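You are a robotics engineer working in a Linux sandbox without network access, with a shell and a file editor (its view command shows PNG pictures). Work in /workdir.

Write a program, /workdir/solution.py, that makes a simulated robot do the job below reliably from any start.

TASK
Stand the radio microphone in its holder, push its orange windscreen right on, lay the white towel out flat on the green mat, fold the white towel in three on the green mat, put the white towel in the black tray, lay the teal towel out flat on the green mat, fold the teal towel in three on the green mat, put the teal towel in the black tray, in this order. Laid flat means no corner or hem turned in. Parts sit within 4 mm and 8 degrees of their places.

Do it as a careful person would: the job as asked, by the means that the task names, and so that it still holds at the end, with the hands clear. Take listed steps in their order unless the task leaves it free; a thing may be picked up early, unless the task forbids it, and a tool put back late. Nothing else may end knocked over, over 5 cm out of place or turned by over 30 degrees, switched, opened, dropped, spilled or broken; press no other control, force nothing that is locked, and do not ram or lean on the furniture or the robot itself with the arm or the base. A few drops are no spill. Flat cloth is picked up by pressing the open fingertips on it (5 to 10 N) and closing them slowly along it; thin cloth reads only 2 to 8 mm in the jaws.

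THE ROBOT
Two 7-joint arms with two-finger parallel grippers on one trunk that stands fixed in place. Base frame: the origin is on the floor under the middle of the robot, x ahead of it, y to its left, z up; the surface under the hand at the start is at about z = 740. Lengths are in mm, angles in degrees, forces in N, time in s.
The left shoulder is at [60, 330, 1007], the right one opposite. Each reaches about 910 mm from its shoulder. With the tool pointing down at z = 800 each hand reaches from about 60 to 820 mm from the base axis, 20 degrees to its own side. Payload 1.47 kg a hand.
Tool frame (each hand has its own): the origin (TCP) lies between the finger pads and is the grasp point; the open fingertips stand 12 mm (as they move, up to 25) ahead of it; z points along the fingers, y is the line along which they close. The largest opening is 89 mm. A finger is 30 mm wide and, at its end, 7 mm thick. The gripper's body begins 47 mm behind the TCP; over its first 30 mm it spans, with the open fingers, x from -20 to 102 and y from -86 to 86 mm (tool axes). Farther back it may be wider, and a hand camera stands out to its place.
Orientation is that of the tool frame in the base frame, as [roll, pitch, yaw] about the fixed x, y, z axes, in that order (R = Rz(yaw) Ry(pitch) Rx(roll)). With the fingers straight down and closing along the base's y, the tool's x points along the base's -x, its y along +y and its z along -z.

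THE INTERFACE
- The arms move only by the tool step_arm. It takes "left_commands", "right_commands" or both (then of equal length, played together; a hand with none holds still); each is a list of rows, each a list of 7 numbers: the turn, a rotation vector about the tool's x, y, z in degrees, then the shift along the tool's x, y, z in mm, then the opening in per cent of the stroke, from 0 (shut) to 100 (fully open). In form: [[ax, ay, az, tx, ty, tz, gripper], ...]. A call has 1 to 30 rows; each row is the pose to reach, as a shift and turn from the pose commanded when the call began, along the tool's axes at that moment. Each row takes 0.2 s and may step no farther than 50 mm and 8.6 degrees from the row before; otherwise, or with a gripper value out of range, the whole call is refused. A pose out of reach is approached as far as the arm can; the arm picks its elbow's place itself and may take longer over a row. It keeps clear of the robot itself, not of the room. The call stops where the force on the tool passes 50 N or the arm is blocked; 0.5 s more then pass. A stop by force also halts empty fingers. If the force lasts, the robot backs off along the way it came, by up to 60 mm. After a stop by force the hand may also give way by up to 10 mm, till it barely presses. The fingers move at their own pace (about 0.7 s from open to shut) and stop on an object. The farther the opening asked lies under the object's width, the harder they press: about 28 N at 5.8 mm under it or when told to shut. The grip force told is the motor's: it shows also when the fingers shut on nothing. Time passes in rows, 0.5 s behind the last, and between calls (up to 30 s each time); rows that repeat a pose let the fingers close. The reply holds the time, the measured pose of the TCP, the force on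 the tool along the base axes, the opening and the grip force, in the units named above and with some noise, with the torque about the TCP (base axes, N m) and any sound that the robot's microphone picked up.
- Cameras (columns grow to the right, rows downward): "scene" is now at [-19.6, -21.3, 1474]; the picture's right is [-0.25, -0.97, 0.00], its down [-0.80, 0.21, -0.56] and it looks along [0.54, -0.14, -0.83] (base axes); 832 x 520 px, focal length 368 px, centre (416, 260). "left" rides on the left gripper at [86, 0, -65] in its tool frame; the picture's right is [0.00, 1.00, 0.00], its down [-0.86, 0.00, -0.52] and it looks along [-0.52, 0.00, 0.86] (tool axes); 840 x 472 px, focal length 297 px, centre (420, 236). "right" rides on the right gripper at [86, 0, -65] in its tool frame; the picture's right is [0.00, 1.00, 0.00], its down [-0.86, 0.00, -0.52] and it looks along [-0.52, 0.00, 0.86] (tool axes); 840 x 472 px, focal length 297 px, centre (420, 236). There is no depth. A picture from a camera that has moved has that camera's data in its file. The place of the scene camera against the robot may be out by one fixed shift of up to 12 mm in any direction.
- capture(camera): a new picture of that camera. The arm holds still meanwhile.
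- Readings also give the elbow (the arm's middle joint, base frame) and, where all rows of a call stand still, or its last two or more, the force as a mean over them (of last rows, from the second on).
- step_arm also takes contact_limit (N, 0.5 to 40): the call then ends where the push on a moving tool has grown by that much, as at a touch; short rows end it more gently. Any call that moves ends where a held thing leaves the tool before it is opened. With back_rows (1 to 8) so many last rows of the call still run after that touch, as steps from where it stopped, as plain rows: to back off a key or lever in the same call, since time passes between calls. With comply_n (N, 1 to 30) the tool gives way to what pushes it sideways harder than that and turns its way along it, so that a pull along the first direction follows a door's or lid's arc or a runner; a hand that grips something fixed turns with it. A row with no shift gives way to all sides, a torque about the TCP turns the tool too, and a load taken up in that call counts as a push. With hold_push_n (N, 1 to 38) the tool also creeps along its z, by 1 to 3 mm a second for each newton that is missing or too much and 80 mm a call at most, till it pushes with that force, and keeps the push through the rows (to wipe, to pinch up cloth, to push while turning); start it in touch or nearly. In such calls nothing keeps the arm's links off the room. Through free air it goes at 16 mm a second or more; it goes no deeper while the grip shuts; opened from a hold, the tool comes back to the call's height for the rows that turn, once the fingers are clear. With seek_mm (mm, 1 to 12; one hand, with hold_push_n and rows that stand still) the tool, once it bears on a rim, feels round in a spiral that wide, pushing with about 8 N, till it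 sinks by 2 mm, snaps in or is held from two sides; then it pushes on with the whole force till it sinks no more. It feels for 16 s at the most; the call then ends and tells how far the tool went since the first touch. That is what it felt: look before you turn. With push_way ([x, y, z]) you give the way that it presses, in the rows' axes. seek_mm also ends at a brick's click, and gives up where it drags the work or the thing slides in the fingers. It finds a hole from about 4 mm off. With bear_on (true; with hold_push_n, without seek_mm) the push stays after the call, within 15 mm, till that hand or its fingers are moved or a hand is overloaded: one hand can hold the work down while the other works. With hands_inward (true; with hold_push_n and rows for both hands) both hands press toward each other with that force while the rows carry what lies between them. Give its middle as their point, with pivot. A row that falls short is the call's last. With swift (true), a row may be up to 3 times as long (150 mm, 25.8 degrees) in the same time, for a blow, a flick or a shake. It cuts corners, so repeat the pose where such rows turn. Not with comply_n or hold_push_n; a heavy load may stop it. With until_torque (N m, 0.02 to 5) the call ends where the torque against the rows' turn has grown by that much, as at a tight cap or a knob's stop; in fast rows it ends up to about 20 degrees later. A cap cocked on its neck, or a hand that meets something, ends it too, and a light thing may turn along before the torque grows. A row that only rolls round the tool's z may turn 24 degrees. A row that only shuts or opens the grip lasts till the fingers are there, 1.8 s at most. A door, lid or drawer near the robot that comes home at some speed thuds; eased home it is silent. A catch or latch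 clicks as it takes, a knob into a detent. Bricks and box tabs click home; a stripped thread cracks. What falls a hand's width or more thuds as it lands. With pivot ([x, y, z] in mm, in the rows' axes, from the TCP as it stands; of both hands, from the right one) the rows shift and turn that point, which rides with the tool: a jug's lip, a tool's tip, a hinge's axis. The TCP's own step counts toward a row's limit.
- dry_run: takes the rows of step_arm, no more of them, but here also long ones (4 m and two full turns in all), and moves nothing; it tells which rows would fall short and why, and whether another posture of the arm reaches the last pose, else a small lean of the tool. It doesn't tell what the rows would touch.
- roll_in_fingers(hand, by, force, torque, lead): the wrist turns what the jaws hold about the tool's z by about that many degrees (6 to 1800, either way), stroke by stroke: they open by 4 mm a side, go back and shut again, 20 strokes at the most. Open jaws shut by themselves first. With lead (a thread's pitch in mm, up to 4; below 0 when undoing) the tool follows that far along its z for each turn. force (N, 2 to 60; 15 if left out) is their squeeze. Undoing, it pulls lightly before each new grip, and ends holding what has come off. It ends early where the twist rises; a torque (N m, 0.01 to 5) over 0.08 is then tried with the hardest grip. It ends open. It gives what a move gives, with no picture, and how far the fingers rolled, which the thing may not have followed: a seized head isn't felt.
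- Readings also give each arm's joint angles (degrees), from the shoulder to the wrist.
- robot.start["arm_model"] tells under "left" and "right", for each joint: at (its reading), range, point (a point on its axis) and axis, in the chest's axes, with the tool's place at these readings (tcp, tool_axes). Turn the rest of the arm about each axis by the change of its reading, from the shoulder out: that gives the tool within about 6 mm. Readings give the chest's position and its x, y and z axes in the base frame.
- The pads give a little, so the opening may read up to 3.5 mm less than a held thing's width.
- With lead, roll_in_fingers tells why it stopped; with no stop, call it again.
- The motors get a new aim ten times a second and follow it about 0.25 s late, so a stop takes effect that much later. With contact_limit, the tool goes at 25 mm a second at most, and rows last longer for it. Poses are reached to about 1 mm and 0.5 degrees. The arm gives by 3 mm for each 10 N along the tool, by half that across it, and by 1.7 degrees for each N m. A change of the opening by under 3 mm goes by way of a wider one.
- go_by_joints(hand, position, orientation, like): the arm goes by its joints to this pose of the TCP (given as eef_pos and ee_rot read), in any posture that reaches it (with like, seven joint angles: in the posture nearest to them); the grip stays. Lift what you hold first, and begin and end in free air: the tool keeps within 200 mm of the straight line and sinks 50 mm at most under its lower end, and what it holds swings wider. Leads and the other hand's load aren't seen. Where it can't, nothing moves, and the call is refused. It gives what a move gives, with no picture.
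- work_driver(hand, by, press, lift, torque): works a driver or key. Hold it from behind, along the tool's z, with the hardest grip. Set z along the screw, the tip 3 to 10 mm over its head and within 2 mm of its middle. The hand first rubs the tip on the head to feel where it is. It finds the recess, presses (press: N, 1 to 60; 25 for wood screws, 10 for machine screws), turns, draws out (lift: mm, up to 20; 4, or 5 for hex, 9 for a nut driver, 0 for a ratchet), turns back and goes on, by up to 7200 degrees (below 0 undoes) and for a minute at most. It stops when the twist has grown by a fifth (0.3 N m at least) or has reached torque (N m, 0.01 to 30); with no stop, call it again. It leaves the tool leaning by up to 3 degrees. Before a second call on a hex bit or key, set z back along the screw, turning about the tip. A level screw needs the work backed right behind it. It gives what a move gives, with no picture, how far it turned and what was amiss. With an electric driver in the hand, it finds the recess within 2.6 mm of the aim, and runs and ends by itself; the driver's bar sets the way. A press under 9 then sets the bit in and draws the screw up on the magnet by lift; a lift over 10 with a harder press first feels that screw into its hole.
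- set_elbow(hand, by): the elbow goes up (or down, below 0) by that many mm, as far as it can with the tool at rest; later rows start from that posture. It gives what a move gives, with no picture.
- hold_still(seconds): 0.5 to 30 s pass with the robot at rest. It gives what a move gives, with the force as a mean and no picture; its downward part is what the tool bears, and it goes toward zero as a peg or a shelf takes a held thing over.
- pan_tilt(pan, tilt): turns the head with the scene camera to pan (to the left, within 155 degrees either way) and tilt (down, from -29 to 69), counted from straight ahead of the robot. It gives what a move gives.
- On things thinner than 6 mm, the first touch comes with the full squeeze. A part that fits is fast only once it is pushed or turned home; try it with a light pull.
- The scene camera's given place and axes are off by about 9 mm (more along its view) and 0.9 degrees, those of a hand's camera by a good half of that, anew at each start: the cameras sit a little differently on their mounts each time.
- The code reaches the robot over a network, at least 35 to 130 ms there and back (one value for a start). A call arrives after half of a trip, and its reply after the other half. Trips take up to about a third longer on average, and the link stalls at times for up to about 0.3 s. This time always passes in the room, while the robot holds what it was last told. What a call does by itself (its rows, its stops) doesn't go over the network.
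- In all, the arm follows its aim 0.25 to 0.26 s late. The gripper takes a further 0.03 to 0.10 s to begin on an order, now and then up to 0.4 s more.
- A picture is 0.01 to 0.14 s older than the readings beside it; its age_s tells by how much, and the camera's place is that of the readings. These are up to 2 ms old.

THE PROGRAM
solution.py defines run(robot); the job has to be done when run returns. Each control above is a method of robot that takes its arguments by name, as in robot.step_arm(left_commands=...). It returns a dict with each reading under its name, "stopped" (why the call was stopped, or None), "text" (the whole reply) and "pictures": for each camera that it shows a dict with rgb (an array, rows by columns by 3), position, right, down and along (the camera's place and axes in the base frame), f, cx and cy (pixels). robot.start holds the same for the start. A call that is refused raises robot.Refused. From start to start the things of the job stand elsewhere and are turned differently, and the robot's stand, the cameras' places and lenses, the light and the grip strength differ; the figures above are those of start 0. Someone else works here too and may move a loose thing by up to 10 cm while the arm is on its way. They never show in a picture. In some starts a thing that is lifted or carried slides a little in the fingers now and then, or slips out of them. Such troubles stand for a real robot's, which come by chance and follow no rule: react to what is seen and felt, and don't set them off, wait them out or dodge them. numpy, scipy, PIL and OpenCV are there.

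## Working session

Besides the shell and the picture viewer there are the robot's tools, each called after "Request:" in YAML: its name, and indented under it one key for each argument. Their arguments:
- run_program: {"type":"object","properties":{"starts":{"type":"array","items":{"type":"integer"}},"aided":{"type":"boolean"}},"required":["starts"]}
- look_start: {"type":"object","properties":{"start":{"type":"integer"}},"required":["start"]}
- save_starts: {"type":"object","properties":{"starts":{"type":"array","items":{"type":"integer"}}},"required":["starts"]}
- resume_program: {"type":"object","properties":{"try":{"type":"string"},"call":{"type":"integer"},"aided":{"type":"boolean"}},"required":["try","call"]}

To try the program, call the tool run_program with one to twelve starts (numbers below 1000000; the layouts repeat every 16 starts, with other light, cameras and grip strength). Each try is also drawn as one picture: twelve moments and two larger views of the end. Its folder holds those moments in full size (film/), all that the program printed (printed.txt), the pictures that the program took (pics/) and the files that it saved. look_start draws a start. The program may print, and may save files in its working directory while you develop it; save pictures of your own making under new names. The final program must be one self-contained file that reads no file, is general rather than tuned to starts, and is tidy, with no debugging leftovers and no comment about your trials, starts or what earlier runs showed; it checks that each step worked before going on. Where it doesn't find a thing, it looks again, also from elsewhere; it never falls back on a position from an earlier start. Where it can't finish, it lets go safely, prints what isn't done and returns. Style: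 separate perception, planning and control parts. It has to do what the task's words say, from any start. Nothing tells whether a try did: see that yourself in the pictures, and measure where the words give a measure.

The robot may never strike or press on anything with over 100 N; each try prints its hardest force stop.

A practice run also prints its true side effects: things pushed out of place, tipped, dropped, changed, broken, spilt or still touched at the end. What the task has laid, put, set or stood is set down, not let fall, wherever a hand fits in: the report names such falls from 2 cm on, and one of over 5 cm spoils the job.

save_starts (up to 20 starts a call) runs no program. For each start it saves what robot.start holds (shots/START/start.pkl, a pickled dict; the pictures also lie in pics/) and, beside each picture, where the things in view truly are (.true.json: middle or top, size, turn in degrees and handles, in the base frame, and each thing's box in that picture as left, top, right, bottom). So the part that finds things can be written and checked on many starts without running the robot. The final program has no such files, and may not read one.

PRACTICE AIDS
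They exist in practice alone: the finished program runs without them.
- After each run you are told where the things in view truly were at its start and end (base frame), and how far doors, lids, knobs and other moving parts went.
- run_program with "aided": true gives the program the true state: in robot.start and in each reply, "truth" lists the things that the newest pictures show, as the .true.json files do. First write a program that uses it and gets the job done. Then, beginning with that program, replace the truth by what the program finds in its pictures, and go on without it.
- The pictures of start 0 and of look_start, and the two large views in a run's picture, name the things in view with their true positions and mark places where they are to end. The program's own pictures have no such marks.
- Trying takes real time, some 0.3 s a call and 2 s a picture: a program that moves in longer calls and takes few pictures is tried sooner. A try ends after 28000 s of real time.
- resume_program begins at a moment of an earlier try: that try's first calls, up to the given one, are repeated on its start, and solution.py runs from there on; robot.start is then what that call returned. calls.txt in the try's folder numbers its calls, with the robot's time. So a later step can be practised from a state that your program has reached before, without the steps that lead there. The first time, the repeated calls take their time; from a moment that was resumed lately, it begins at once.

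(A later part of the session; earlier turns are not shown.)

```bash
cd /workdir; mkdir -p tmp; cat > mont.py <<'E'
import cv2,sys,numpy as np
def mont(ims,cols,out,scale=1.0,labels=None):
    ims=[cv2.imread(i) if isinstance(i,str) else i for i in ims]
    ims=[cv2.resize(i,None,fx=scale,fy=scale,interpolation=cv2.INTER_AREA if scale<1 else cv2.INTER_CUBIC) for i in ims]
    h=max(i.shape[0] for i in ims); w=max(i.shape[1] for i in ims)
    rows=(len(ims)+cols-1)//cols
    M=np.zeros((rows*h,cols*w,3),np.uint8)
    for k,i in enumerate(ims):
        if i.ndim==2: i=cv2.cvtColor(i,cv2.COLOR_GRAY2BGR)
        i=i.copy()
        if labels: cv2.putText(i,str(labels[k]),(5,18),0,0.6,(0,255,255),2)
        M[k//cols*h:k//cols*h+i.shape[0],k%cols*w:k%cols*w+i.shape[1]]=i
    cv2.imwrite(out,M)
if __name__=='__main__':
    mont(sys.argv[4:],int(sys.argv[2]),sys.argv[1],float(sys.argv[3]),[a.split('/')[-1][:-4] for a in sys.argv[4:]])
E
python3 -c "
from mont import *
for b in range(3):
    r=list(range(1+b*6,min(16,7+b*6)))
    mont([f'shots/{i}/pics/000_scene.png' for i in r],2,f'tmp/m{b}.png',1,r)
import json
for i in range(16):
    d=json.load(open(f'shots/{i}/pics/000_scene.true.json'))
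    print(i)
    for t in (d if isinstance(d,list) else d.items()): print('   ',t)
"
```

```text
0
    ('time_s', 0.0)
    ('things', [{'name': 'microphone holder', 'centre': [769.0, -274.0, 775.0], 'size': [80.0, 80.0, 52.0], 'yaw': 33.0, 'tilt': 0, 'foot_top_z': [749.0, 801.0], 'box': [420, 142, 447, 171]}, {'name': 'radio microphone', 'centre': [673.0, -230.0, 764.0], 'size': [30.0, 30.0, 190.0], 'yaw': -163.0, 'tilt': 90, 'foot_top_z': [748.0, 780.0], 'box': [395, 166, 459, 201]}, {'name': 'foam windscreen', 'centre': [780.0, -15.0, 768.0], 'size': [51.0, 51.0, 57.0], 'yaw': -12.0, 'tilt': 0, 'foot_top_z': [740.0, 797.0], 'box': [334, 158, 353, 182]}, {'name': 'white towel', 'centre': [321.0, -567.0, 760.0], 'corners': [[242.0, -567.0, 759.0], [254.0, -696.0, 749.0], [407.0, -600.0, 767.0], [338.0, -467.0, 766.0]], 'top_z': 795.0, 'own_corners': [[411.0, -573.0, 754.0], [320.0, -543.0, 742.0], [364.0, -501.0, 759.0], [254.0, -696.0, 749.0]], 'lies_open': 0.26, 'box': [565, 229, 670, 292]}, {'name': 'green mat', 'top': [425.0, -170.0, 740.0], 'size': [520.0, 430.0], 'yaw': 90.0}, {'name': 'stage tray', 'top': [327.0, 257.0, 744.0], 'size': [344.0, 244.0], 'yaw': -89.0}, {'name': 'teal towel', 'centre': [305.0, -814.0, 755.0], 'corners': [[155.0, -742.0, 727.0], [284.0, -960.0, 743.0], [439.0, -843.0, 747.0], [266.0, -711.0, 743.0]], 'top_z': 795.0, 'own_corners': [[398.0, -857.0, 743.0], [323.0, -795.0, 742.0], [163.0, -715.0, 715.0], [284.0, -960.0, 743.0]], 'lies_open': 0.47, 'box': [666, 204, 756, 309]}, {'name': 'black tray', 'centre': [327.0, 257.0, 752.0], 'size': [350.0, 250.0, 25.0], 'yaw': -89.0, 'tilt': 0, 'foot_top_z': [740.0, 765.0], 'box': [146, 275, 338, 431]}])
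1
    ('time_s', 0.0)
    ('things', [{'name': 'microphone holder', 'centre': [760.0, -147.0, 775.0], 'size': [80.0, 80.0, 52.0], 'yaw': -178.0, 'tilt': 0, 'foot_top_z': [749.0, 801.0], 'box': [431, 150, 461, 182]}, {'name': 'radio microphone', 'centre': [661.0, -58.0, 764.0], 'size': [30.0, 30.0, 190.0], 'yaw': -177.0, 'tilt': 90, 'foot_top_z': [748.0, 780.0], 'box': [377, 187, 454, 206]}, {'name': 'foam windscreen', 'centre': [746.0, 51.0, 777.0], 'size': [51.0, 51.0, 57.0], 'yaw': 30.0, 'tilt': 0, 'foot_top_z': [749.0, 806.0], 'box': [361, 158, 381, 184]}, {'name': 'white towel', 'centre': [432.0, -475.0, 763.0], 'corners': [[376.0, -379.0, 756.0], [410.0, -614.0, 744.0], [435.0, -605.0, 752.0], [487.0, -415.0, 745.0]], 'top_z': 800.0, 'own_corners': [[520.0, -468.0, 766.0], [427.0, -446.0, 743.0], [468.0, -409.0, 776.0], [410.0, -614.0, 744.0]], 'lies_open': 0.25, 'box': [573, 228, 672, 294]}, {'name': 'green mat', 'top': [425.0, -70.0, 740.0], 'size': [520.0, 430.0], 'yaw': 90.0}, {'name': 'stage tray', 'top': [338.0, 416.0, 744.0], 'size': [344.0, 244.0], 'yaw': -91.0}, {'name': 'teal towel', 'centre': [391.0, -767.0, 756.0], 'corners': [[221.0, -697.0, 743.0], [409.0, -897.0, 764.0], [524.0, -769.0, 749.0], [336.0, -672.0, 747.0]], 'top_z': 798.0, 'own_corners': [[487.0, -790.0, 743.0], [404.0, -744.0, 742.0], [221.0, -697.0, 743.0], [409.0, -897.0, 764.0]], 'lies_open': 0.46, 'box': [705, 226, 800, 351]}, {'name': 'black tray', 'centre': [338.0, 416.0, 752.0], 'size': [350.0, 250.0, 25.0], 'yaw': -91.0, 'tilt': 0, 'foot_top_z': [740.0, 765.0], 'box': [70, 271, 287, 402]}, {'name': 'vocal board', 'centre': [700.0, -55.0, 747.0], 'size': [230.0, 150.0, 15.0], 'yaw': -87.0, 'tilt': 0, 'foot_top_z': [740.0, 755.0], 'box': [368, 168, 463, 218]}])
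2
    ('time_s', 0.0)
    ('things', [{'name': 'microphone holder', 'centre': [736.0, -153.0, 775.0], 'size': [80.0, 80.0, 52.0], 'yaw': -86.0, 'tilt': 0, 'foot_top_z': [749.0, 801.0], 'box': [422, 141, 455, 174]}, {'name': 'radio microphone', 'centre': [666.0, -120.0, 764.0], 'size': [30.0, 30.0, 190.0], 'yaw': 180.0, 'tilt': 90, 'foot_top_z': [748.0, 780.0], 'box': [387, 172, 470, 191]}, {'name': 'foam windscreen', 'centre': [830.0, -15.0, 765.0], 'size': [51.0, 51.0, 57.0], 'yaw': -49.0, 'tilt': 90, 'foot_top_z': [739.0, 792.0], 'box': [367, 126, 393, 150]}, {'name': 'white towel', 'centre': [417.0, -517.0, 762.0], 'corners': [[381.0, -414.0, 743.0], [370.0, -658.0, 750.0], [496.0, -560.0, 753.0], [475.0, -439.0, 743.0]], 'top_z': 799.0, 'own_corners': [[500.0, -508.0, 769.0], [415.0, -479.0, 742.0], [475.0, -439.0, 743.0], [370.0, -658.0, 750.0]], 'lies_open': 0.26, 'box': [585, 217, 709, 282]}, {'name': 'green mat', 'top': [425.0, -120.0, 740.0], 'size': [520.0, 430.0], 'yaw': 90.0}, {'name': 'stage tray', 'top': [384.0, 380.0, 744.0], 'size': [344.0, 244.0], 'yaw': -95.0}, {'name': 'teal towel', 'centre': [309.0, -751.0, 754.0], 'corners': [[168.0, -621.0, 739.0], [264.0, -895.0, 743.0], [436.0, -803.0, 745.0], [241.0, -627.0, 744.0]], 'top_z': 791.0, 'own_corners': [[393.0, -810.0, 743.0], [321.0, -743.0, 742.0], [168.0, -621.0, 739.0], [264.0, -895.0, 743.0]], 'lies_open': 0.48, 'box': [723, 234, 822, 368]}, {'name': 'vocal board', 'centre': [705.0, -120.0, 747.0], 'size': [230.0, 150.0, 15.0], 'yaw': -90.0, 'tilt': 0, 'foot_top_z': [740.0, 755.0], 'box': [377, 150, 479, 204]}, {'name': 'black tray', 'centre': [384.0, 380.0, 752.0], 'size': [350.0, 250.0, 25.0], 'yaw': -95.0, 'tilt': 0, 'foot_top_z': [740.0, 765.0], 'box': [64, 255, 289, 381]}, {'name': 'blue t-shirt',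 'centre': [795.0, -614.0, 800.0], 'corners': [[681.0, -668.0, 749.0], [869.0, -670.0, 746.0], [867.0, -541.0, 793.0], [695.0, -531.0, 775.0]], 'top_z': 907.0, 'own_corners': [[705.0, -589.0, 746.0], [752.0, -605.0, 745.0], [689.0, -636.0, 760.0], [722.0, -653.0, 745.0]], 'lies_open': 0.09, 'neck': [828.0, -633.0, 842.0], 'box': [582, 69, 662, 161]}, {'name': 'laundry tub', 'centre': [785.0, -613.0, 780.0], 'size': [175.0, 330.0, 80.0], 'yaw': -90.0, 'tilt': 0, 'foot_top_z': [740.0, 820.0], 'box': [563, 101, 686, 185]}])
3
    ('time_s', 0.0)
    ('things', [{'name': 'microphone holder', 'centre': [764.0, -246.0, 773.0], 'size': [80.0, 80.0, 52.0], 'yaw': -169.0, 'tilt': 11, 'foot_top_z': [739.0, 808.0], 'box': [436, 144, 466, 175]}, {'name': 'radio microphone', 'centre': [666.0, -120.0, 764.0], 'size': [30.0, 30.0, 190.0], 'yaw': 180.0, 'tilt': 90, 'foot_top_z': [748.0, 780.0], 'box': [371, 182, 450, 201]}, {'name': 'foam windscreen', 'centre': [769.0, -47.0, 777.0], 'size': [51.0, 51.0, 57.0], 'yaw': 125.0, 'tilt': 0, 'foot_top_z': [749.0, 806.0], 'box': [366, 149, 387, 175]}, {'name': 'white towel', 'centre': [401.0, -515.0, 763.0], 'corners': [[341.0, -436.0, 749.0], [372.0, -652.0, 744.0], [481.0, -559.0, 763.0], [451.0, -446.0, 766.0]], 'top_z': 802.0, 'own_corners': [[483.0, -507.0, 767.0], [397.0, -489.0, 743.0], [451.0, -446.0, 766.0], [372.0, -652.0, 744.0]], 'lies_open': 0.25, 'box': [567, 227, 669, 294]}, {'name': 'green mat', 'top': [425.0, -120.0, 740.0], 'size': [520.0, 430.0], 'yaw': 90.0}, {'name': 'stage tray', 'top': [333.0, 337.0, 744.0], 'size': [344.0, 244.0], 'yaw': -89.0}, {'name': 'teal towel', 'centre': [410.0, -824.0, 755.0], 'corners': [[253.0, -723.0, 743.0], [389.0, -947.0, 767.0], [541.0, -848.0, 758.0], [357.0, -726.0, 748.0]], 'top_z': 795.0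, 'own_corners': [[500.0, -862.0, 743.0], [427.0, -801.0, 743.0], [253.0, -723.0, 743.0], [401.0, -947.0, 774.0]], 'lies_open': 0.45, 'box': [697, 201, 792, 315]}, {'name': 'black tray', 'centre': [333.0, 337.0, 752.0], 'size': [350.0, 250.0, 25.0], 'yaw': -89.0, 'tilt': 0, 'foot_top_z': [740.0, 765.0], 'box': [75, 276, 292, 430]}, {'name': 'vocal board', 'centre': [705.0, -120.0, 747.0], 'size': [230.0, 150.0, 15.0], 'yaw': -90.0, 'tilt': 0, 'foot_top_z': [740.0, 755.0], 'box': [361, 162, 459, 213]}])
4
    ('time_s', 0.0)
    ('things', [{'name': 'microphone holder', 'centre': [748.0, -143.0, 775.0], 'size': [80.0, 80.0, 52.0], 'yaw': 87.0, 'tilt': 0, 'foot_top_z': [749.0, 801.0], 'box': [437, 158, 468, 184]}, {'name': 'radio microphone', 'centre': [655.0, -50.0, 764.0], 'size': [30.0, 30.0, 190.0], 'yaw': 178.0, 'tilt': 90, 'foot_top_z': [748.0, 780.0], 'box': [379, 189, 458, 203]}, {'name': 'foam windscreen', 'centre': [724.0, 53.0, 777.0], 'size': [51.0, 51.0, 57.0], 'yaw': -152.0, 'tilt': 0, 'foot_top_z': [749.0, 806.0], 'box': [365, 162, 386, 188]}, {'name': 'white towel', 'centre': [392.0, -494.0, 763.0], 'corners': [[307.0, -620.0, 747.0], [465.0, -552.0, 775.0], [463.0, -450.0, 749.0], [343.0, -396.0, 749.0]], 'top_z': 803.0, 'own_corners': [[489.0, -501.0, 772.0], [398.0, -459.0, 742.0], [441.0, -430.0, 745.0], [307.0, -620.0, 747.0]], 'lies_open': 0.27, 'box': [594, 239, 711, 316]}, {'name': 'green mat', 'top': [425.0, -70.0, 740.0], 'size': [520.0, 430.0], 'yaw': 90.0}, {'name': 'stage tray', 'top': [338.0, 406.0, 744.0], 'size': [344.0, 244.0], 'yaw': -87.0}, {'name': 'teal towel', 'centre': [434.0, -776.0, 756.0], 'corners': [[263.0, -706.0, 743.0], [456.0, -897.0, 759.0], [565.0, -789.0, 743.0], [365.0, -682.0, 745.0]], 'top_z': 799.0, 'own_corners': [[525.0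, -808.0, 743.0], [446.0, -758.0, 743.0], [263.0, -706.0, 743.0], [450.0, -897.0, 772.0]], 'lies_open': 0.45, 'box': [715, 213, 813, 334]}, {'name': 'black tray', 'centre': [338.0, 406.0, 752.0], 'size': [350.0, 250.0, 25.0], 'yaw': -87.0, 'tilt': 0, 'foot_top_z': [740.0, 765.0], 'box': [78, 265, 292, 404]}, {'name': 'vocal board', 'centre': [694.0, -52.0, 747.0], 'size': [230.0, 150.0, 15.0], 'yaw': -92.0, 'tilt': 0, 'foot_top_z': [740.0, 755.0], 'box': [371, 169, 466, 215]}, {'name': 'red t-shirt', 'centre': [788.0, 418.0, 790.0], 'corners': [[688.0, 502.0, 746.0], [711.0, 345.0, 792.0], [894.0, 357.0, 758.0], [914.0, 499.0, 759.0]], 'top_z': 887.0, 'own_corners': [[911.0, 422.0, 746.0], [774.0, 408.0, 745.0], [902.0, 478.0, 745.0], [857.0, 361.0, 745.0]], 'lies_open': 0.11, 'neck': [652.0, 451.0, 748.0], 'box': [193, 155, 252, 199]}, {'name': 'laundry tub', 'centre': [785.0, 423.0, 780.0], 'size': [175.0, 330.0, 80.0], 'yaw': -90.0, 'tilt': 0, 'foot_top_z': [740.0, 820.0], 'box': [169, 108, 275, 222]}])
5
    ('time_s', 0.0)
    ('things', [{'name': 'microphone holder', 'centre': [738.0, -189.0, 775.0], 'size': [80.0, 80.0, 52.0], 'yaw': -77.0, 'tilt': 0, 'foot_top_z': [749.0, 801.0], 'box': [476, 155, 508, 188]}, {'name': 'radio microphone', 'centre': [666.0, -117.0, 764.0], 'size': [30.0, 30.0, 190.0], 'yaw': 166.0, 'tilt': 90, 'foot_top_z': [748.0, 780.0], 'box': [426, 179, 506, 206]}, {'name': 'foam windscreen', 'centre': [811.0, -82.0, 773.0], 'size': [51.0, 51.0, 57.0], 'yaw': 159.0, 'tilt': 17, 'foot_top_z': [738.0, 809.0], 'box': [439, 137, 459, 163]}, {'name': 'white towel', 'centre': [400.0, -492.0, 763.0], 'corners': [[339.0, -412.0, 749.0], [379.0, -630.0, 745.0], [479.0, -536.0, 764.0], [450.0, -424.0, 766.0]], 'top_z': 802.0, 'own_corners': [[481.0, -483.0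, 767.0], [395.0, -467.0, 743.0], [450.0, -424.0, 766.0], [379.0, -630.0, 745.0]], 'lies_open': 0.25, 'box': [608, 251, 722, 320]}, {'name': 'green mat', 'top': [425.0, -70.0, 740.0], 'size': [520.0, 430.0], 'yaw': 90.0}, {'name': 'stage tray', 'top': [373.0, 439.0, 744.0], 'size': [344.0, 244.0], 'yaw': -106.0}, {'name': 'teal towel', 'centre': [341.0, -711.0, 756.0], 'corners': [[182.0, -614.0, 743.0], [330.0, -859.0, 743.0], [475.0, -735.0, 747.0], [286.0, -608.0, 743.0]], 'top_z': 796.0, 'own_corners': [[434.0, -751.0, 743.0], [360.0, -692.0, 742.0], [182.0, -614.0, 743.0], [330.0, -859.0, 743.0]], 'lies_open': 0.47, 'box': [728, 261, 832, 399]}, {'name': 'vocal board', 'centre': [704.0, -127.0, 747.0], 'size': [230.0, 150.0, 15.0], 'yaw': -104.0, 'tilt': 0, 'foot_top_z': [740.0, 755.0], 'box': [416, 159, 517, 219]}, {'name': 'black tray', 'centre': [373.0, 439.0, 752.0], 'size': [350.0, 250.0, 25.0], 'yaw': -106.0, 'tilt': 0, 'foot_top_z': [740.0, 765.0], 'box': [85, 232, 305, 382]}])
6
    ('time_s', 0.0)
    ('things', [{'name': 'microphone holder', 'centre': [754.0, -240.0, 775.0], 'size': [80.0, 80.0, 52.0], 'yaw': -63.0, 'tilt': 0, 'foot_top_z': [749.0, 801.0], 'box': [451, 137, 484, 170]}, {'name': 'radio microphone', 'centre': [663.0, -122.0, 764.0], 'size': [30.0, 30.0, 190.0], 'yaw': 177.0, 'tilt': 90, 'foot_top_z': [748.0, 780.0], 'box': [385, 177, 467, 194]}, {'name': 'foam windscreen', 'centre': [738.0, -16.0, 777.0], 'size': [51.0, 51.0, 57.0], 'yaw': -113.0, 'tilt': 0, 'foot_top_z': [749.0, 806.0], 'box': [366, 150, 388, 178]}, {'name': 'white towel', 'centre': [307.0, -516.0, 762.0], 'corners': [[199.0, -608.0, 754.0], [222.0, -644.0, 743.0], [413.0, -522.0, 764.0], [274.0, -414.0, 749.0]], 'top_z': 802.0, 'own_corners': [[413.0, -522.0, 764.0], [316.0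, -483.0, 742.0], [370.0, -459.0, 758.0], [222.0, -644.0, 743.0]], 'lies_open': 0.28, 'box': [609, 253, 739, 351]}, {'name': 'green mat', 'top': [425.0, -120.0, 740.0], 'size': [520.0, 430.0], 'yaw': 90.0}, {'name': 'stage tray', 'top': [355.0, 379.0, 744.0], 'size': [344.0, 244.0], 'yaw': -88.0}, {'name': 'teal towel', 'centre': [458.0, -805.0, 755.0], 'corners': [[287.0, -739.0, 743.0], [471.0, -947.0, 753.0], [590.0, -813.0, 743.0], [402.0, -709.0, 745.0]], 'top_z': 796.0, 'own_corners': [[551.0, -833.0, 743.0], [471.0, -783.0, 743.0], [287.0, -739.0, 743.0], [471.0, -947.0, 753.0]], 'lies_open': 0.46, 'box': [708, 183, 806, 301]}, {'name': 'black tray', 'centre': [355.0, 379.0, 752.0], 'size': [350.0, 250.0, 25.0], 'yaw': -88.0, 'tilt': 0, 'foot_top_z': [740.0, 765.0], 'box': [52, 264, 278, 421]}])
7
    ('time_s', 0.0)
    ('things', [{'name': 'microphone holder', 'centre': [762.0, -276.0, 775.0], 'size': [80.0, 80.0, 52.0], 'yaw': -83.0, 'tilt': 0, 'foot_top_z': [749.0, 801.0], 'box': [444, 160, 470, 187]}, {'name': 'radio microphone', 'centre': [663.0, -160.0, 764.0], 'size': [30.0, 30.0, 190.0], 'yaw': 175.0, 'tilt': 90, 'foot_top_z': [748.0, 780.0], 'box': [393, 195, 459, 209]}, {'name': 'foam windscreen', 'centre': [769.0, 49.0, 769.0], 'size': [51.0, 51.0, 57.0], 'yaw': -90.0, 'tilt': 165, 'foot_top_z': [733.0, 804.0], 'box': [341, 172, 361, 194]}, {'name': 'white towel', 'centre': [355.0, -576.0, 762.0], 'corners': [[265.0, -652.0, 751.0], [423.0, -639.0, 767.0], [464.0, -589.0, 758.0], [309.0, -484.0, 751.0]], 'top_z': 803.0, 'own_corners': [[464.0, -589.0, 758.0], [364.0, -542.0, 742.0], [415.0, -517.0, 748.0], [311.0, -686.0, 743.0]], 'lies_open': 0.28, 'box': [577, 235, 642, 299]}, {'name': 'green mat', 'top': [425.0, -170.0, 740.0], 'size': [520.0, 430.0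], 'yaw': 90.0}, {'name': 'stage tray', 'top': [331.0, 279.0, 744.0], 'size': [344.0, 244.0], 'yaw': -91.0}, {'name': 'teal towel', 'centre': [454.0, -820.0, 756.0], 'corners': [[283.0, -750.0, 743.0], [472.0, -964.0, 743.0], [587.0, -823.0, 749.0], [400.0, -726.0, 747.0]], 'top_z': 798.0, 'own_corners': [[550.0, -845.0, 743.0], [467.0, -798.0, 742.0], [283.0, -750.0, 743.0], [472.0, -964.0, 743.0]], 'lies_open': 0.45, 'box': [643, 194, 716, 251]}, {'name': 'vocal board', 'centre': [702.0, -163.0, 747.0], 'size': [230.0, 150.0, 15.0], 'yaw': -95.0, 'tilt': 0, 'foot_top_z': [740.0, 755.0], 'box': [386, 178, 467, 219]}, {'name': 'red t-shirt', 'centre': [788.0, 318.0, 790.0], 'corners': [[689.0, 402.0, 746.0], [712.0, 245.0, 792.0], [894.0, 257.0, 758.0], [914.0, 398.0, 759.0]], 'top_z': 887.0, 'own_corners': [[911.0, 321.0, 746.0], [774.0, 308.0, 745.0], [902.0, 377.0, 745.0], [857.0, 261.0, 745.0]], 'lies_open': 0.11, 'neck': [652.0, 351.0, 748.0], 'box': [222, 149, 283, 223]}, {'name': 'black tray', 'centre': [331.0, 279.0, 752.0], 'size': [350.0, 250.0, 25.0], 'yaw': -91.0, 'tilt': 0, 'foot_top_z': [740.0, 765.0], 'box': [169, 277, 342, 402]}])
8
    ('time_s', 0.0)
    ('things', [{'name': 'microphone holder', 'centre': [790.0, -213.0, 775.0], 'size': [80.0, 80.0, 52.0], 'yaw': 111.0, 'tilt': 0, 'foot_top_z': [749.0, 801.0], 'box': [431, 157, 457, 184]}, {'name': 'radio microphone', 'centre': [670.0, -121.0, 764.0], 'size': [30.0, 30.0, 190.0], 'yaw': -174.0, 'tilt': 90, 'foot_top_z': [748.0, 780.0], 'box': [388, 191, 453, 212]}, {'name': 'foam windscreen', 'centre': [725.0, -41.0, 777.0], 'size': [51.0, 51.0, 57.0], 'yaw': -150.0, 'tilt': 0, 'foot_top_z': [749.0, 806.0], 'box': [383, 177, 400, 199]}, {'name': 'white towel', 'centre': [311.0, -509.0, 763.0], 'corners':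 [[272.0, -407.0, 743.0], [272.0, -649.0, 747.0], [388.0, -551.0, 756.0], [359.0, -436.0, 743.0]], 'top_z': 800.0, 'own_corners': [[390.0, -497.0, 765.0], [307.0, -475.0, 742.0], [359.0, -436.0, 743.0], [272.0, -649.0, 747.0]], 'lies_open': 0.25, 'box': [561, 261, 663, 320]}, {'name': 'green mat', 'top': [425.0, -120.0, 740.0], 'size': [520.0, 430.0], 'yaw': 90.0}, {'name': 'stage tray', 'top': [333.0, 338.0, 744.0], 'size': [344.0, 244.0], 'yaw': -87.0}, {'name': 'teal towel', 'centre': [358.0, -801.0, 756.0], 'corners': [[218.0, -739.0, 766.0], [376.0, -922.0, 752.0], [494.0, -801.0, 750.0], [222.0, -684.0, 746.0]], 'top_z': 790.0, 'own_corners': [[458.0, -824.0, 743.0], [373.0, -776.0, 743.0], [222.0, -684.0, 746.0], [397.0, -887.0, 754.0]], 'lies_open': 0.37, 'box': [666, 224, 740, 321]}, {'name': 'vocal board', 'centre': [709.0, -116.0, 747.0], 'size': [230.0, 150.0, 15.0], 'yaw': -84.0, 'tilt': 0, 'foot_top_z': [740.0, 755.0], 'box': [376, 177, 461, 222]}, {'name': 'black tray', 'centre': [333.0, 338.0, 752.0], 'size': [350.0, 250.0, 25.0], 'yaw': -87.0, 'tilt': 0, 'foot_top_z': [740.0, 765.0], 'box': [139, 271, 321, 403]}])
9
    ('time_s', 0.0)
    ('things', [{'name': 'microphone holder', 'centre': [732.0, -182.0, 774.0], 'size': [80.0, 80.0, 52.0], 'yaw': -90.0, 'tilt': 13, 'foot_top_z': [740.0, 809.0], 'box': [446, 152, 480, 187]}, {'name': 'radio microphone', 'centre': [663.0, -63.0, 764.0], 'size': [30.0, 30.0, 190.0], 'yaw': -180.0, 'tilt': 90, 'foot_top_z': [748.0, 780.0], 'box': [374, 185, 460, 203]}, {'name': 'foam windscreen', 'centre': [842.0, -123.0, 768.0], 'size': [51.0, 51.0, 57.0], 'yaw': 10.0, 'tilt': 0, 'foot_top_z': [740.0, 797.0], 'box': [425, 127, 446, 154]}, {'name': 'white towel', 'centre': [318.0, -477.0, 763.0], 'corners': [[296.0, -381.0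, 755.0], [253.0, -605.0, 745.0], [391.0, -545.0, 769.0], [356.0, -387.0, 757.0]], 'top_z': 799.0, 'own_corners': [[409.0, -521.0, 766.0], [324.0, -448.0, 742.0], [384.0, -419.0, 747.0], [253.0, -605.0, 745.0]], 'lies_open': 0.27, 'box': [596, 275, 740, 356]}, {'name': 'green mat', 'top': [425.0, -70.0, 740.0], 'size': [520.0, 430.0], 'yaw': 90.0}, {'name': 'stage tray', 'top': [335.0, 373.0, 744.0], 'size': [344.0, 244.0], 'yaw': -89.0}, {'name': 'teal towel', 'centre': [449.0, -779.0, 757.0], 'corners': [[306.0, -697.0, 767.0], [490.0, -893.0, 749.0], [582.0, -768.0, 751.0], [304.0, -670.0, 753.0]], 'top_z': 794.0, 'own_corners': [[549.0, -793.0, 743.0], [460.0, -753.0, 743.0], [304.0, -670.0, 753.0], [509.0, -858.0, 757.0]], 'lies_open': 0.33, 'box': [732, 205, 819, 323]}, {'name': 'black tray', 'centre': [335.0, 373.0, 752.0], 'size': [350.0, 250.0, 25.0], 'yaw': -89.0, 'tilt': 0, 'foot_top_z': [740.0, 765.0], 'box': [52, 277, 291, 428]}, {'name': 'vocal board', 'centre': [702.0, -62.0, 747.0], 'size': [230.0, 150.0, 15.0], 'yaw': -90.0, 'tilt': 0, 'foot_top_z': [740.0, 755.0], 'box': [365, 163, 469, 216]}])
10
    ('time_s', 0.0)
    ('things', [{'name': 'microphone holder', 'centre': [749.0, -230.0, 773.0], 'size': [80.0, 80.0, 52.0], 'yaw': 97.0, 'tilt': 11, 'foot_top_z': [738.0, 809.0], 'box': [417, 161, 441, 186]}, {'name': 'radio microphone', 'centre': [673.0, -89.0, 764.0], 'size': [30.0, 30.0, 190.0], 'yaw': 170.0, 'tilt': 90, 'foot_top_z': [748.0, 780.0], 'box': [360, 191, 422, 201]}, {'name': 'foam windscreen', 'centre': [822.0, 53.0, 768.0], 'size': [51.0, 51.0, 57.0], 'yaw': -152.0, 'tilt': 0, 'foot_top_z': [740.0, 797.0], 'box': [333, 159, 350, 179]}, {'name': 'white towel', 'centre': [340.0, -496.0, 762.0], 'corners': [[247.0, -563.0, 777.0], [278.0, -623.0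, 746.0], [445.0, -528.0, 755.0], [296.0, -397.0, 757.0]], 'top_z': 801.0, 'own_corners': [[443.0, -500.0, 746.0], [344.0, -468.0, 742.0], [383.0, -442.0, 750.0], [278.0, -623.0, 746.0]], 'lies_open': 0.27, 'box': [528, 233, 614, 290]}, {'name': 'green mat', 'top': [425.0, -120.0, 740.0], 'size': [520.0, 430.0], 'yaw': 90.0}, {'name': 'stage tray', 'top': [332.0, 360.0, 744.0], 'size': [344.0, 244.0], 'yaw': -91.0}, {'name': 'teal towel', 'centre': [361.0, -809.0, 756.0], 'corners': [[200.0, -714.0, 743.0], [354.0, -947.0, 759.0], [495.0, -835.0, 746.0], [318.0, -709.0, 747.0]], 'top_z': 794.0, 'own_corners': [[454.0, -850.0, 743.0], [372.0, -794.0, 742.0], [200.0, -714.0, 743.0], [354.0, -947.0, 759.0]], 'lies_open': 0.47, 'box': [627, 206, 701, 297]}, {'name': 'black tray', 'centre': [332.0, 360.0, 752.0], 'size': [350.0, 250.0, 25.0], 'yaw': -91.0, 'tilt': 0, 'foot_top_z': [740.0, 765.0], 'box': [129, 270, 304, 393]}])
11
    ('time_s', 0.0)
    ('things', [{'name': 'microphone holder', 'centre': [769.0, -202.0, 772.0], 'size': [80.0, 80.0, 52.0], 'yaw': 137.0, 'tilt': 9, 'foot_top_z': [737.0, 806.0], 'box': [480, 158, 513, 191]}, {'name': 'radio microphone', 'centre': [664.0, -80.0, 764.0], 'size': [30.0, 30.0, 190.0], 'yaw': -172.0, 'tilt': 90, 'foot_top_z': [748.0, 780.0], 'box': [410, 195, 492, 217]}, {'name': 'foam windscreen', 'centre': [757.0, 13.0, 777.0], 'size': [51.0, 51.0, 57.0], 'yaw': -51.0, 'tilt': 0, 'foot_top_z': [749.0, 806.0], 'box': [401, 161, 422, 188]}, {'name': 'white towel', 'centre': [428.0, -420.0, 763.0], 'corners': [[367.0, -342.0, 746.0], [406.0, -561.0, 744.0], [508.0, -462.0, 760.0], [475.0, -349.0, 765.0]], 'top_z': 802.0, 'own_corners': [[509.0, -411.0, 772.0], [422.0, -394.0, 743.0], [475.0, -349.0, 765.0], [406.0, -561.0, 744.0]], 'lies_open':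 0.26, 'box': [581, 254, 700, 326]}, {'name': 'green mat', 'top': [425.0, -20.0, 740.0], 'size': [520.0, 430.0], 'yaw': 90.0}, {'name': 'stage tray', 'top': [437.0, 494.0, 744.0], 'size': [344.0, 244.0], 'yaw': -82.0}, {'name': 'teal towel', 'centre': [369.0, -673.0, 755.0], 'corners': [[200.0, -598.0, 743.0], [377.0, -820.0, 743.0], [503.0, -682.0, 745.0], [318.0, -577.0, 744.0]], 'top_z': 795.0, 'own_corners': [[464.0, -702.0, 743.0], [385.0, -650.0, 743.0], [200.0, -598.0, 743.0], [377.0, -820.0, 743.0]], 'lies_open': 0.47, 'box': [724, 263, 832, 378]}, {'name': 'black tray', 'centre': [437.0, 494.0, 752.0], 'size': [350.0, 250.0, 25.0], 'yaw': -82.0, 'tilt': 0, 'foot_top_z': [740.0, 765.0], 'box': [55, 234, 266, 365]}])
12
    ('time_s', 0.0)
    ('things', [{'name': 'microphone holder', 'centre': [737.0, -137.0, 774.0], 'size': [80.0, 80.0, 52.0], 'yaw': 97.0, 'tilt': 12, 'foot_top_z': [739.0, 809.0], 'box': [447, 170, 476, 201]}, {'name': 'radio microphone', 'centre': [657.0, -18.0, 764.0], 'size': [30.0, 30.0, 190.0], 'yaw': -177.0, 'tilt': 90, 'foot_top_z': [748.0, 780.0], 'box': [381, 201, 457, 215]}, {'name': 'foam windscreen', 'centre': [869.0, -25.0, 768.0], 'size': [51.0, 51.0, 57.0], 'yaw': 103.0, 'tilt': 0, 'foot_top_z': [740.0, 797.0], 'box': [412, 142, 430, 165]}, {'name': 'white towel', 'centre': [342.0, -405.0, 764.0], 'corners': [[295.0, -341.0, 756.0], [277.0, -535.0, 746.0], [435.0, -455.0, 761.0], [326.0, -293.0, 744.0]], 'top_z': 799.0, 'own_corners': [[441.0, -429.0, 747.0], [344.0, -376.0, 742.0], [403.0, -354.0, 760.0], [277.0, -535.0, 746.0]], 'lies_open': 0.26, 'box': [552, 282, 678, 354]}, {'name': 'green mat', 'top': [425.0, -20.0, 740.0], 'size': [520.0, 430.0], 'yaw': 90.0}, {'name': 'stage tray', 'top': [415.0, 494.0, 744.0], 'size': [344.0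, 244.0], 'yaw': -87.0}, {'name': 'teal towel', 'centre': [389.0, -742.0, 757.0], 'corners': [[280.0, -777.0, 768.0], [411.0, -847.0, 753.0], [527.0, -741.0, 748.0], [252.0, -635.0, 752.0]], 'top_z': 793.0, 'own_corners': [[490.0, -763.0, 743.0], [407.0, -715.0, 743.0], [252.0, -635.0, 752.0], [392.0, -847.0, 790.0]], 'lies_open': 0.39, 'box': [715, 251, 821, 364]}, {'name': 'vocal board', 'centre': [696.0, -16.0, 747.0], 'size': [230.0, 150.0, 15.0], 'yaw': -87.0, 'tilt': 0, 'foot_top_z': [740.0, 755.0], 'box': [374, 181, 465, 226]}])
13
    ('time_s', 0.0)
    ('things', [{'name': 'microphone holder', 'centre': [798.0, -85.0, 773.0], 'size': [80.0, 80.0, 52.0], 'yaw': -122.0, 'tilt': 10, 'foot_top_z': [737.0, 808.0], 'box': [430, 142, 462, 173]}, {'name': 'radio microphone', 'centre': [671.0, -11.0, 764.0], 'size': [30.0, 30.0, 190.0], 'yaw': 177.0, 'tilt': 90, 'foot_top_z': [748.0, 780.0], 'box': [376, 187, 458, 202]}, {'name': 'foam windscreen', 'centre': [727.0, 168.0, 764.0], 'size': [51.0, 51.0, 57.0], 'yaw': -53.0, 'tilt': 90, 'foot_top_z': [733.0, 795.0], 'box': [332, 166, 358, 192]}, {'name': 'white towel', 'centre': [404.0, -424.0, 762.0], 'corners': [[274.0, -517.0, 748.0], [404.0, -514.0, 744.0], [506.0, -424.0, 761.0], [383.0, -332.0, 753.0]], 'top_z': 806.0, 'own_corners': [[506.0, -424.0, 761.0], [411.0, -390.0, 742.0], [479.0, -375.0, 757.0], [274.0, -517.0, 748.0]], 'lies_open': 0.33, 'box': [580, 247, 694, 357]}, {'name': 'green mat', 'top': [425.0, -20.0, 740.0], 'size': [520.0, 430.0], 'yaw': 90.0}, {'name': 'stage tray', 'top': [335.0, 430.0, 744.0], 'size': [344.0, 244.0], 'yaw': -90.0}, {'name': 'teal towel', 'centre': [358.0, -650.0, 756.0], 'corners': [[196.0, -567.0, 743.0], [354.0, -795.0, 743.0], [488.0, -670.0, 758.0], [312.0, -552.0, 749.0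]], 'top_z': 797.0, 'own_corners': [[448.0, -686.0, 743.0], [375.0, -631.0, 743.0], [196.0, -567.0, 743.0], [354.0, -795.0, 743.0]], 'lies_open': 0.45, 'box': [704, 257, 820, 400]}, {'name': 'black tray', 'centre': [335.0, 430.0, 752.0], 'size': [350.0, 250.0, 25.0], 'yaw': -90.0, 'tilt': 0, 'foot_top_z': [740.0, 765.0], 'box': [64, 269, 290, 394]}, {'name': 'vocal board', 'centre': [711.0, -12.0, 747.0], 'size': [230.0, 150.0, 15.0], 'yaw': -93.0, 'tilt': 0, 'foot_top_z': [740.0, 755.0], 'box': [368, 165, 466, 214]}])
14
    ('time_s', 0.0)
    ('things', [{'name': 'microphone holder', 'centre': [762.0, -209.0, 775.0], 'size': [80.0, 80.0, 52.0], 'yaw': 68.0, 'tilt': 0, 'foot_top_z': [749.0, 801.0], 'box': [442, 159, 468, 186]}, {'name': 'radio microphone', 'centre': [653.0, -129.0, 764.0], 'size': [30.0, 30.0, 190.0], 'yaw': -175.0, 'tilt': 90, 'foot_top_z': [748.0, 780.0], 'box': [401, 192, 467, 210]}, {'name': 'foam windscreen', 'centre': [848.0, -103.0, 768.0], 'size': [51.0, 51.0, 57.0], 'yaw': 142.0, 'tilt': 0, 'foot_top_z': [740.0, 797.0], 'box': [410, 147, 426, 168]}, {'name': 'white towel', 'centre': [417.0, -500.0, 763.0], 'corners': [[354.0, -425.0, 750.0], [401.0, -642.0, 745.0], [518.0, -532.0, 760.0], [467.0, -426.0, 770.0]], 'top_z': 799.0, 'own_corners': [[522.0, -518.0, 759.0], [412.0, -475.0, 742.0], [467.0, -426.0, 770.0], [401.0, -642.0, 745.0]], 'lies_open': 0.27, 'box': [555, 227, 642, 285]}, {'name': 'green mat', 'top': [425.0, -120.0, 740.0], 'size': [520.0, 430.0], 'yaw': 90.0}, {'name': 'stage tray', 'top': [448.0, 395.0, 744.0], 'size': [344.0, 244.0], 'yaw': -91.0}, {'name': 'teal towel', 'centre': [425.0, -779.0, 756.0], 'corners': [[275.0, -709.0, 755.0], [427.0, -918.0, 743.0], [552.0, -801.0, 758.0], [328.0, -676.0, 749.0]], 'top_z': 795.0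, 'own_corners': [[509.0, -817.0, 743.0], [428.0, -770.0, 742.0], [291.0, -714.0, 743.0], [427.0, -918.0, 743.0]], 'lies_open': 0.41, 'box': [660, 211, 737, 304]}, {'name': 'black tray', 'centre': [448.0, 395.0, 752.0], 'size': [350.0, 250.0, 25.0], 'yaw': -91.0, 'tilt': 0, 'foot_top_z': [740.0, 765.0], 'box': [145, 233, 312, 331]}, {'name': 'vocal board', 'centre': [692.0, -126.0, 747.0], 'size': [230.0, 150.0, 15.0], 'yaw': -85.0, 'tilt': 0, 'foot_top_z': [740.0, 755.0], 'box': [390, 177, 475, 221]}])
15
    ('time_s', 0.0)
    ('things', [{'name': 'microphone holder', 'centre': [747.0, -134.0, 775.0], 'size': [80.0, 80.0, 52.0], 'yaw': -104.0, 'tilt': 0, 'foot_top_z': [749.0, 801.0], 'box': [410, 154, 440, 185]}, {'name': 'radio microphone', 'centre': [652.0, -73.0, 764.0], 'size': [30.0, 30.0, 190.0], 'yaw': 174.0, 'tilt': 90, 'foot_top_z': [748.0, 780.0], 'box': [367, 191, 444, 204]}, {'name': 'foam windscreen', 'centre': [784.0, 42.0, 773.0], 'size': [51.0, 51.0, 57.0], 'yaw': 105.0, 'tilt': 14, 'foot_top_z': [737.0, 809.0], 'box': [347, 150, 368, 175]}, {'name': 'white towel', 'centre': [401.0, -469.0, 763.0], 'corners': [[333.0, -414.0, 766.0], [375.0, -607.0, 747.0], [504.0, -487.0, 753.0], [361.0, -367.0, 754.0]], 'top_z': 801.0, 'own_corners': [[504.0, -487.0, 753.0], [396.0, -443.0, 743.0], [448.0, -399.0, 767.0], [375.0, -607.0, 747.0]], 'lies_open': 0.27, 'box': [553, 234, 652, 299]}, {'name': 'green mat', 'top': [425.0, -70.0, 740.0], 'size': [520.0, 430.0], 'yaw': 90.0}, {'name': 'stage tray', 'top': [396.0, 433.0, 744.0], 'size': [344.0, 244.0], 'yaw': -103.0}, {'name': 'teal towel', 'centre': [334.0, -786.0, 756.0], 'corners': [[175.0, -691.0, 743.0], [287.0, -896.0, 754.0], [468.0, -810.0, 750.0], [294.0, -688.0, 743.0]], 'top_z': 794.0, 'own_corners':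 [[429.0, -827.0, 743.0], [347.0, -773.0, 742.0], [175.0, -691.0, 743.0], [326.0, -897.0, 773.0]], 'lies_open': 0.45, 'box': [701, 233, 797, 359]}, {'name': 'black tray', 'centre': [396.0, 433.0, 752.0], 'size': [350.0, 250.0, 25.0], 'yaw': -103.0, 'tilt': 0, 'foot_top_z': [740.0, 765.0], 'box': [51, 249, 274, 380]}, {'name': 'vocal board', 'centre': [691.0, -77.0, 747.0], 'size': [230.0, 150.0, 15.0], 'yaw': -96.0, 'tilt': 0, 'foot_top_z': [740.0, 755.0], 'box': [359, 171, 451, 215]}])
```

View /workdir/tmp/m0.png

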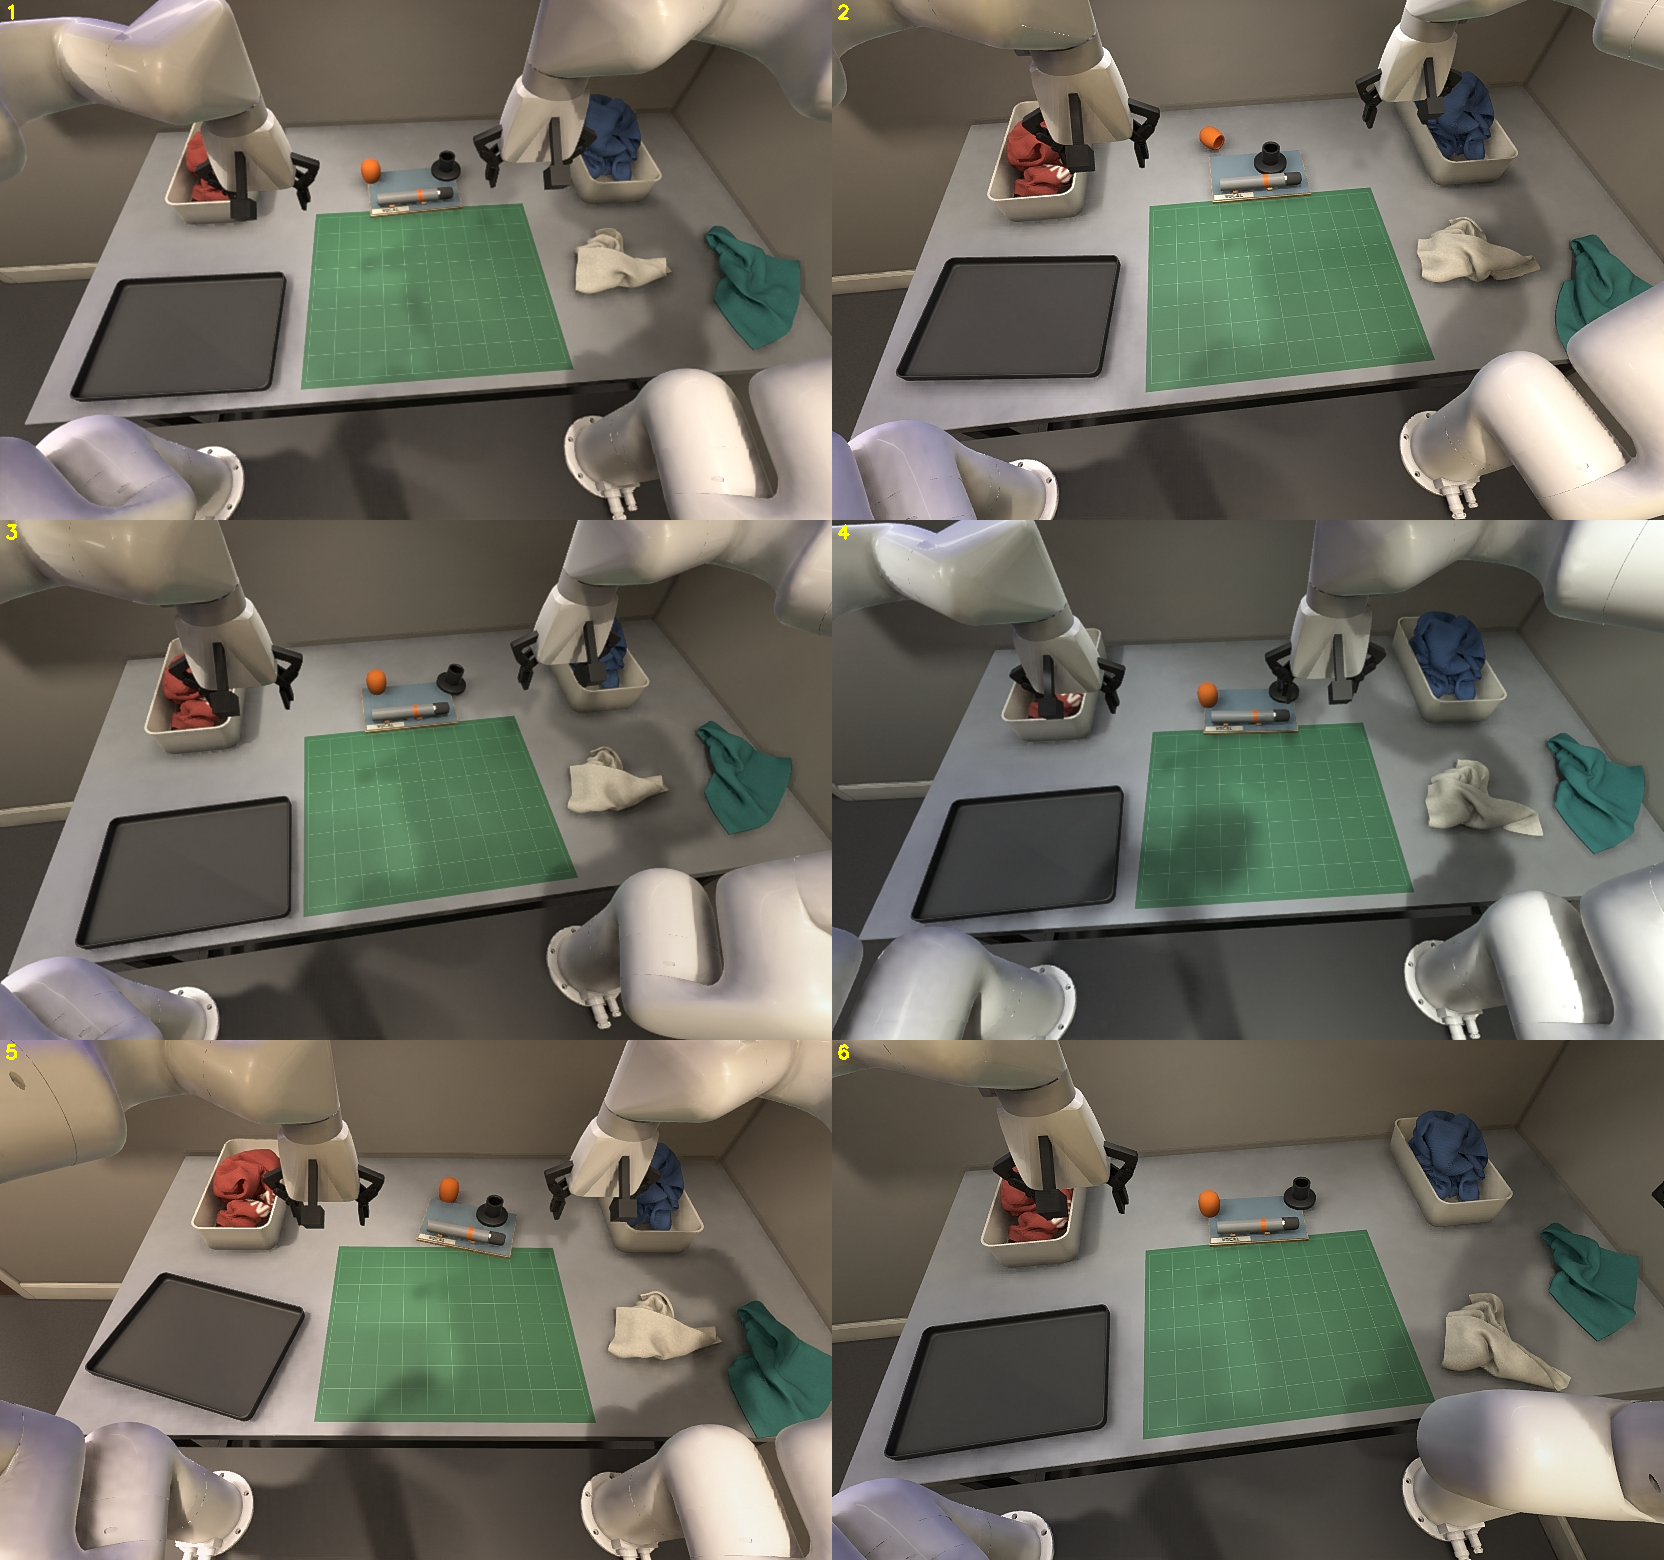

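```bash
cd /workdir; python3 -c "
from mont import *
import json
ims=[]
for i in range(16):
    d={t['name']:t for t in json.load(open(f'shots/{i}/pics/000_scene.true.json'))['things']}
    b=d['radio microphone']['box']; cx=(b[0]+b[2])//2; cy=(b[1]+b[3])//2-18
    ims.append(cv2.imread(f'shots/{i}/pics/000_scene.png')[cy-52:cy+52,cx-90:cx+80])
mont(ims,4,'tmp/a.png',2.8,range(16))
names={}
for i in range(16):
  for c in ['scene','left','right']:
    for t in json.load(open(f'shots/{i}/pics/000_{c}.true.json'))['things']: names.setdefault(t['name'],t)
for n in names: print(n, names[n].get('size'))
"
```

```text
microphone holder [80.0, 80.0, 52.0]
radio microphone [30.0, 30.0, 190.0]
foam windscreen [51.0, 51.0, 57.0]
white towel None
green mat [520.0, 430.0]
stage tray [344.0, 244.0]
teal towel None
black tray [350.0, 250.0, 25.0]
vocal board [230.0, 150.0, 15.0]
blue t-shirt None
laundry tub [175.0, 330.0, 80.0]
red t-shirt None
```

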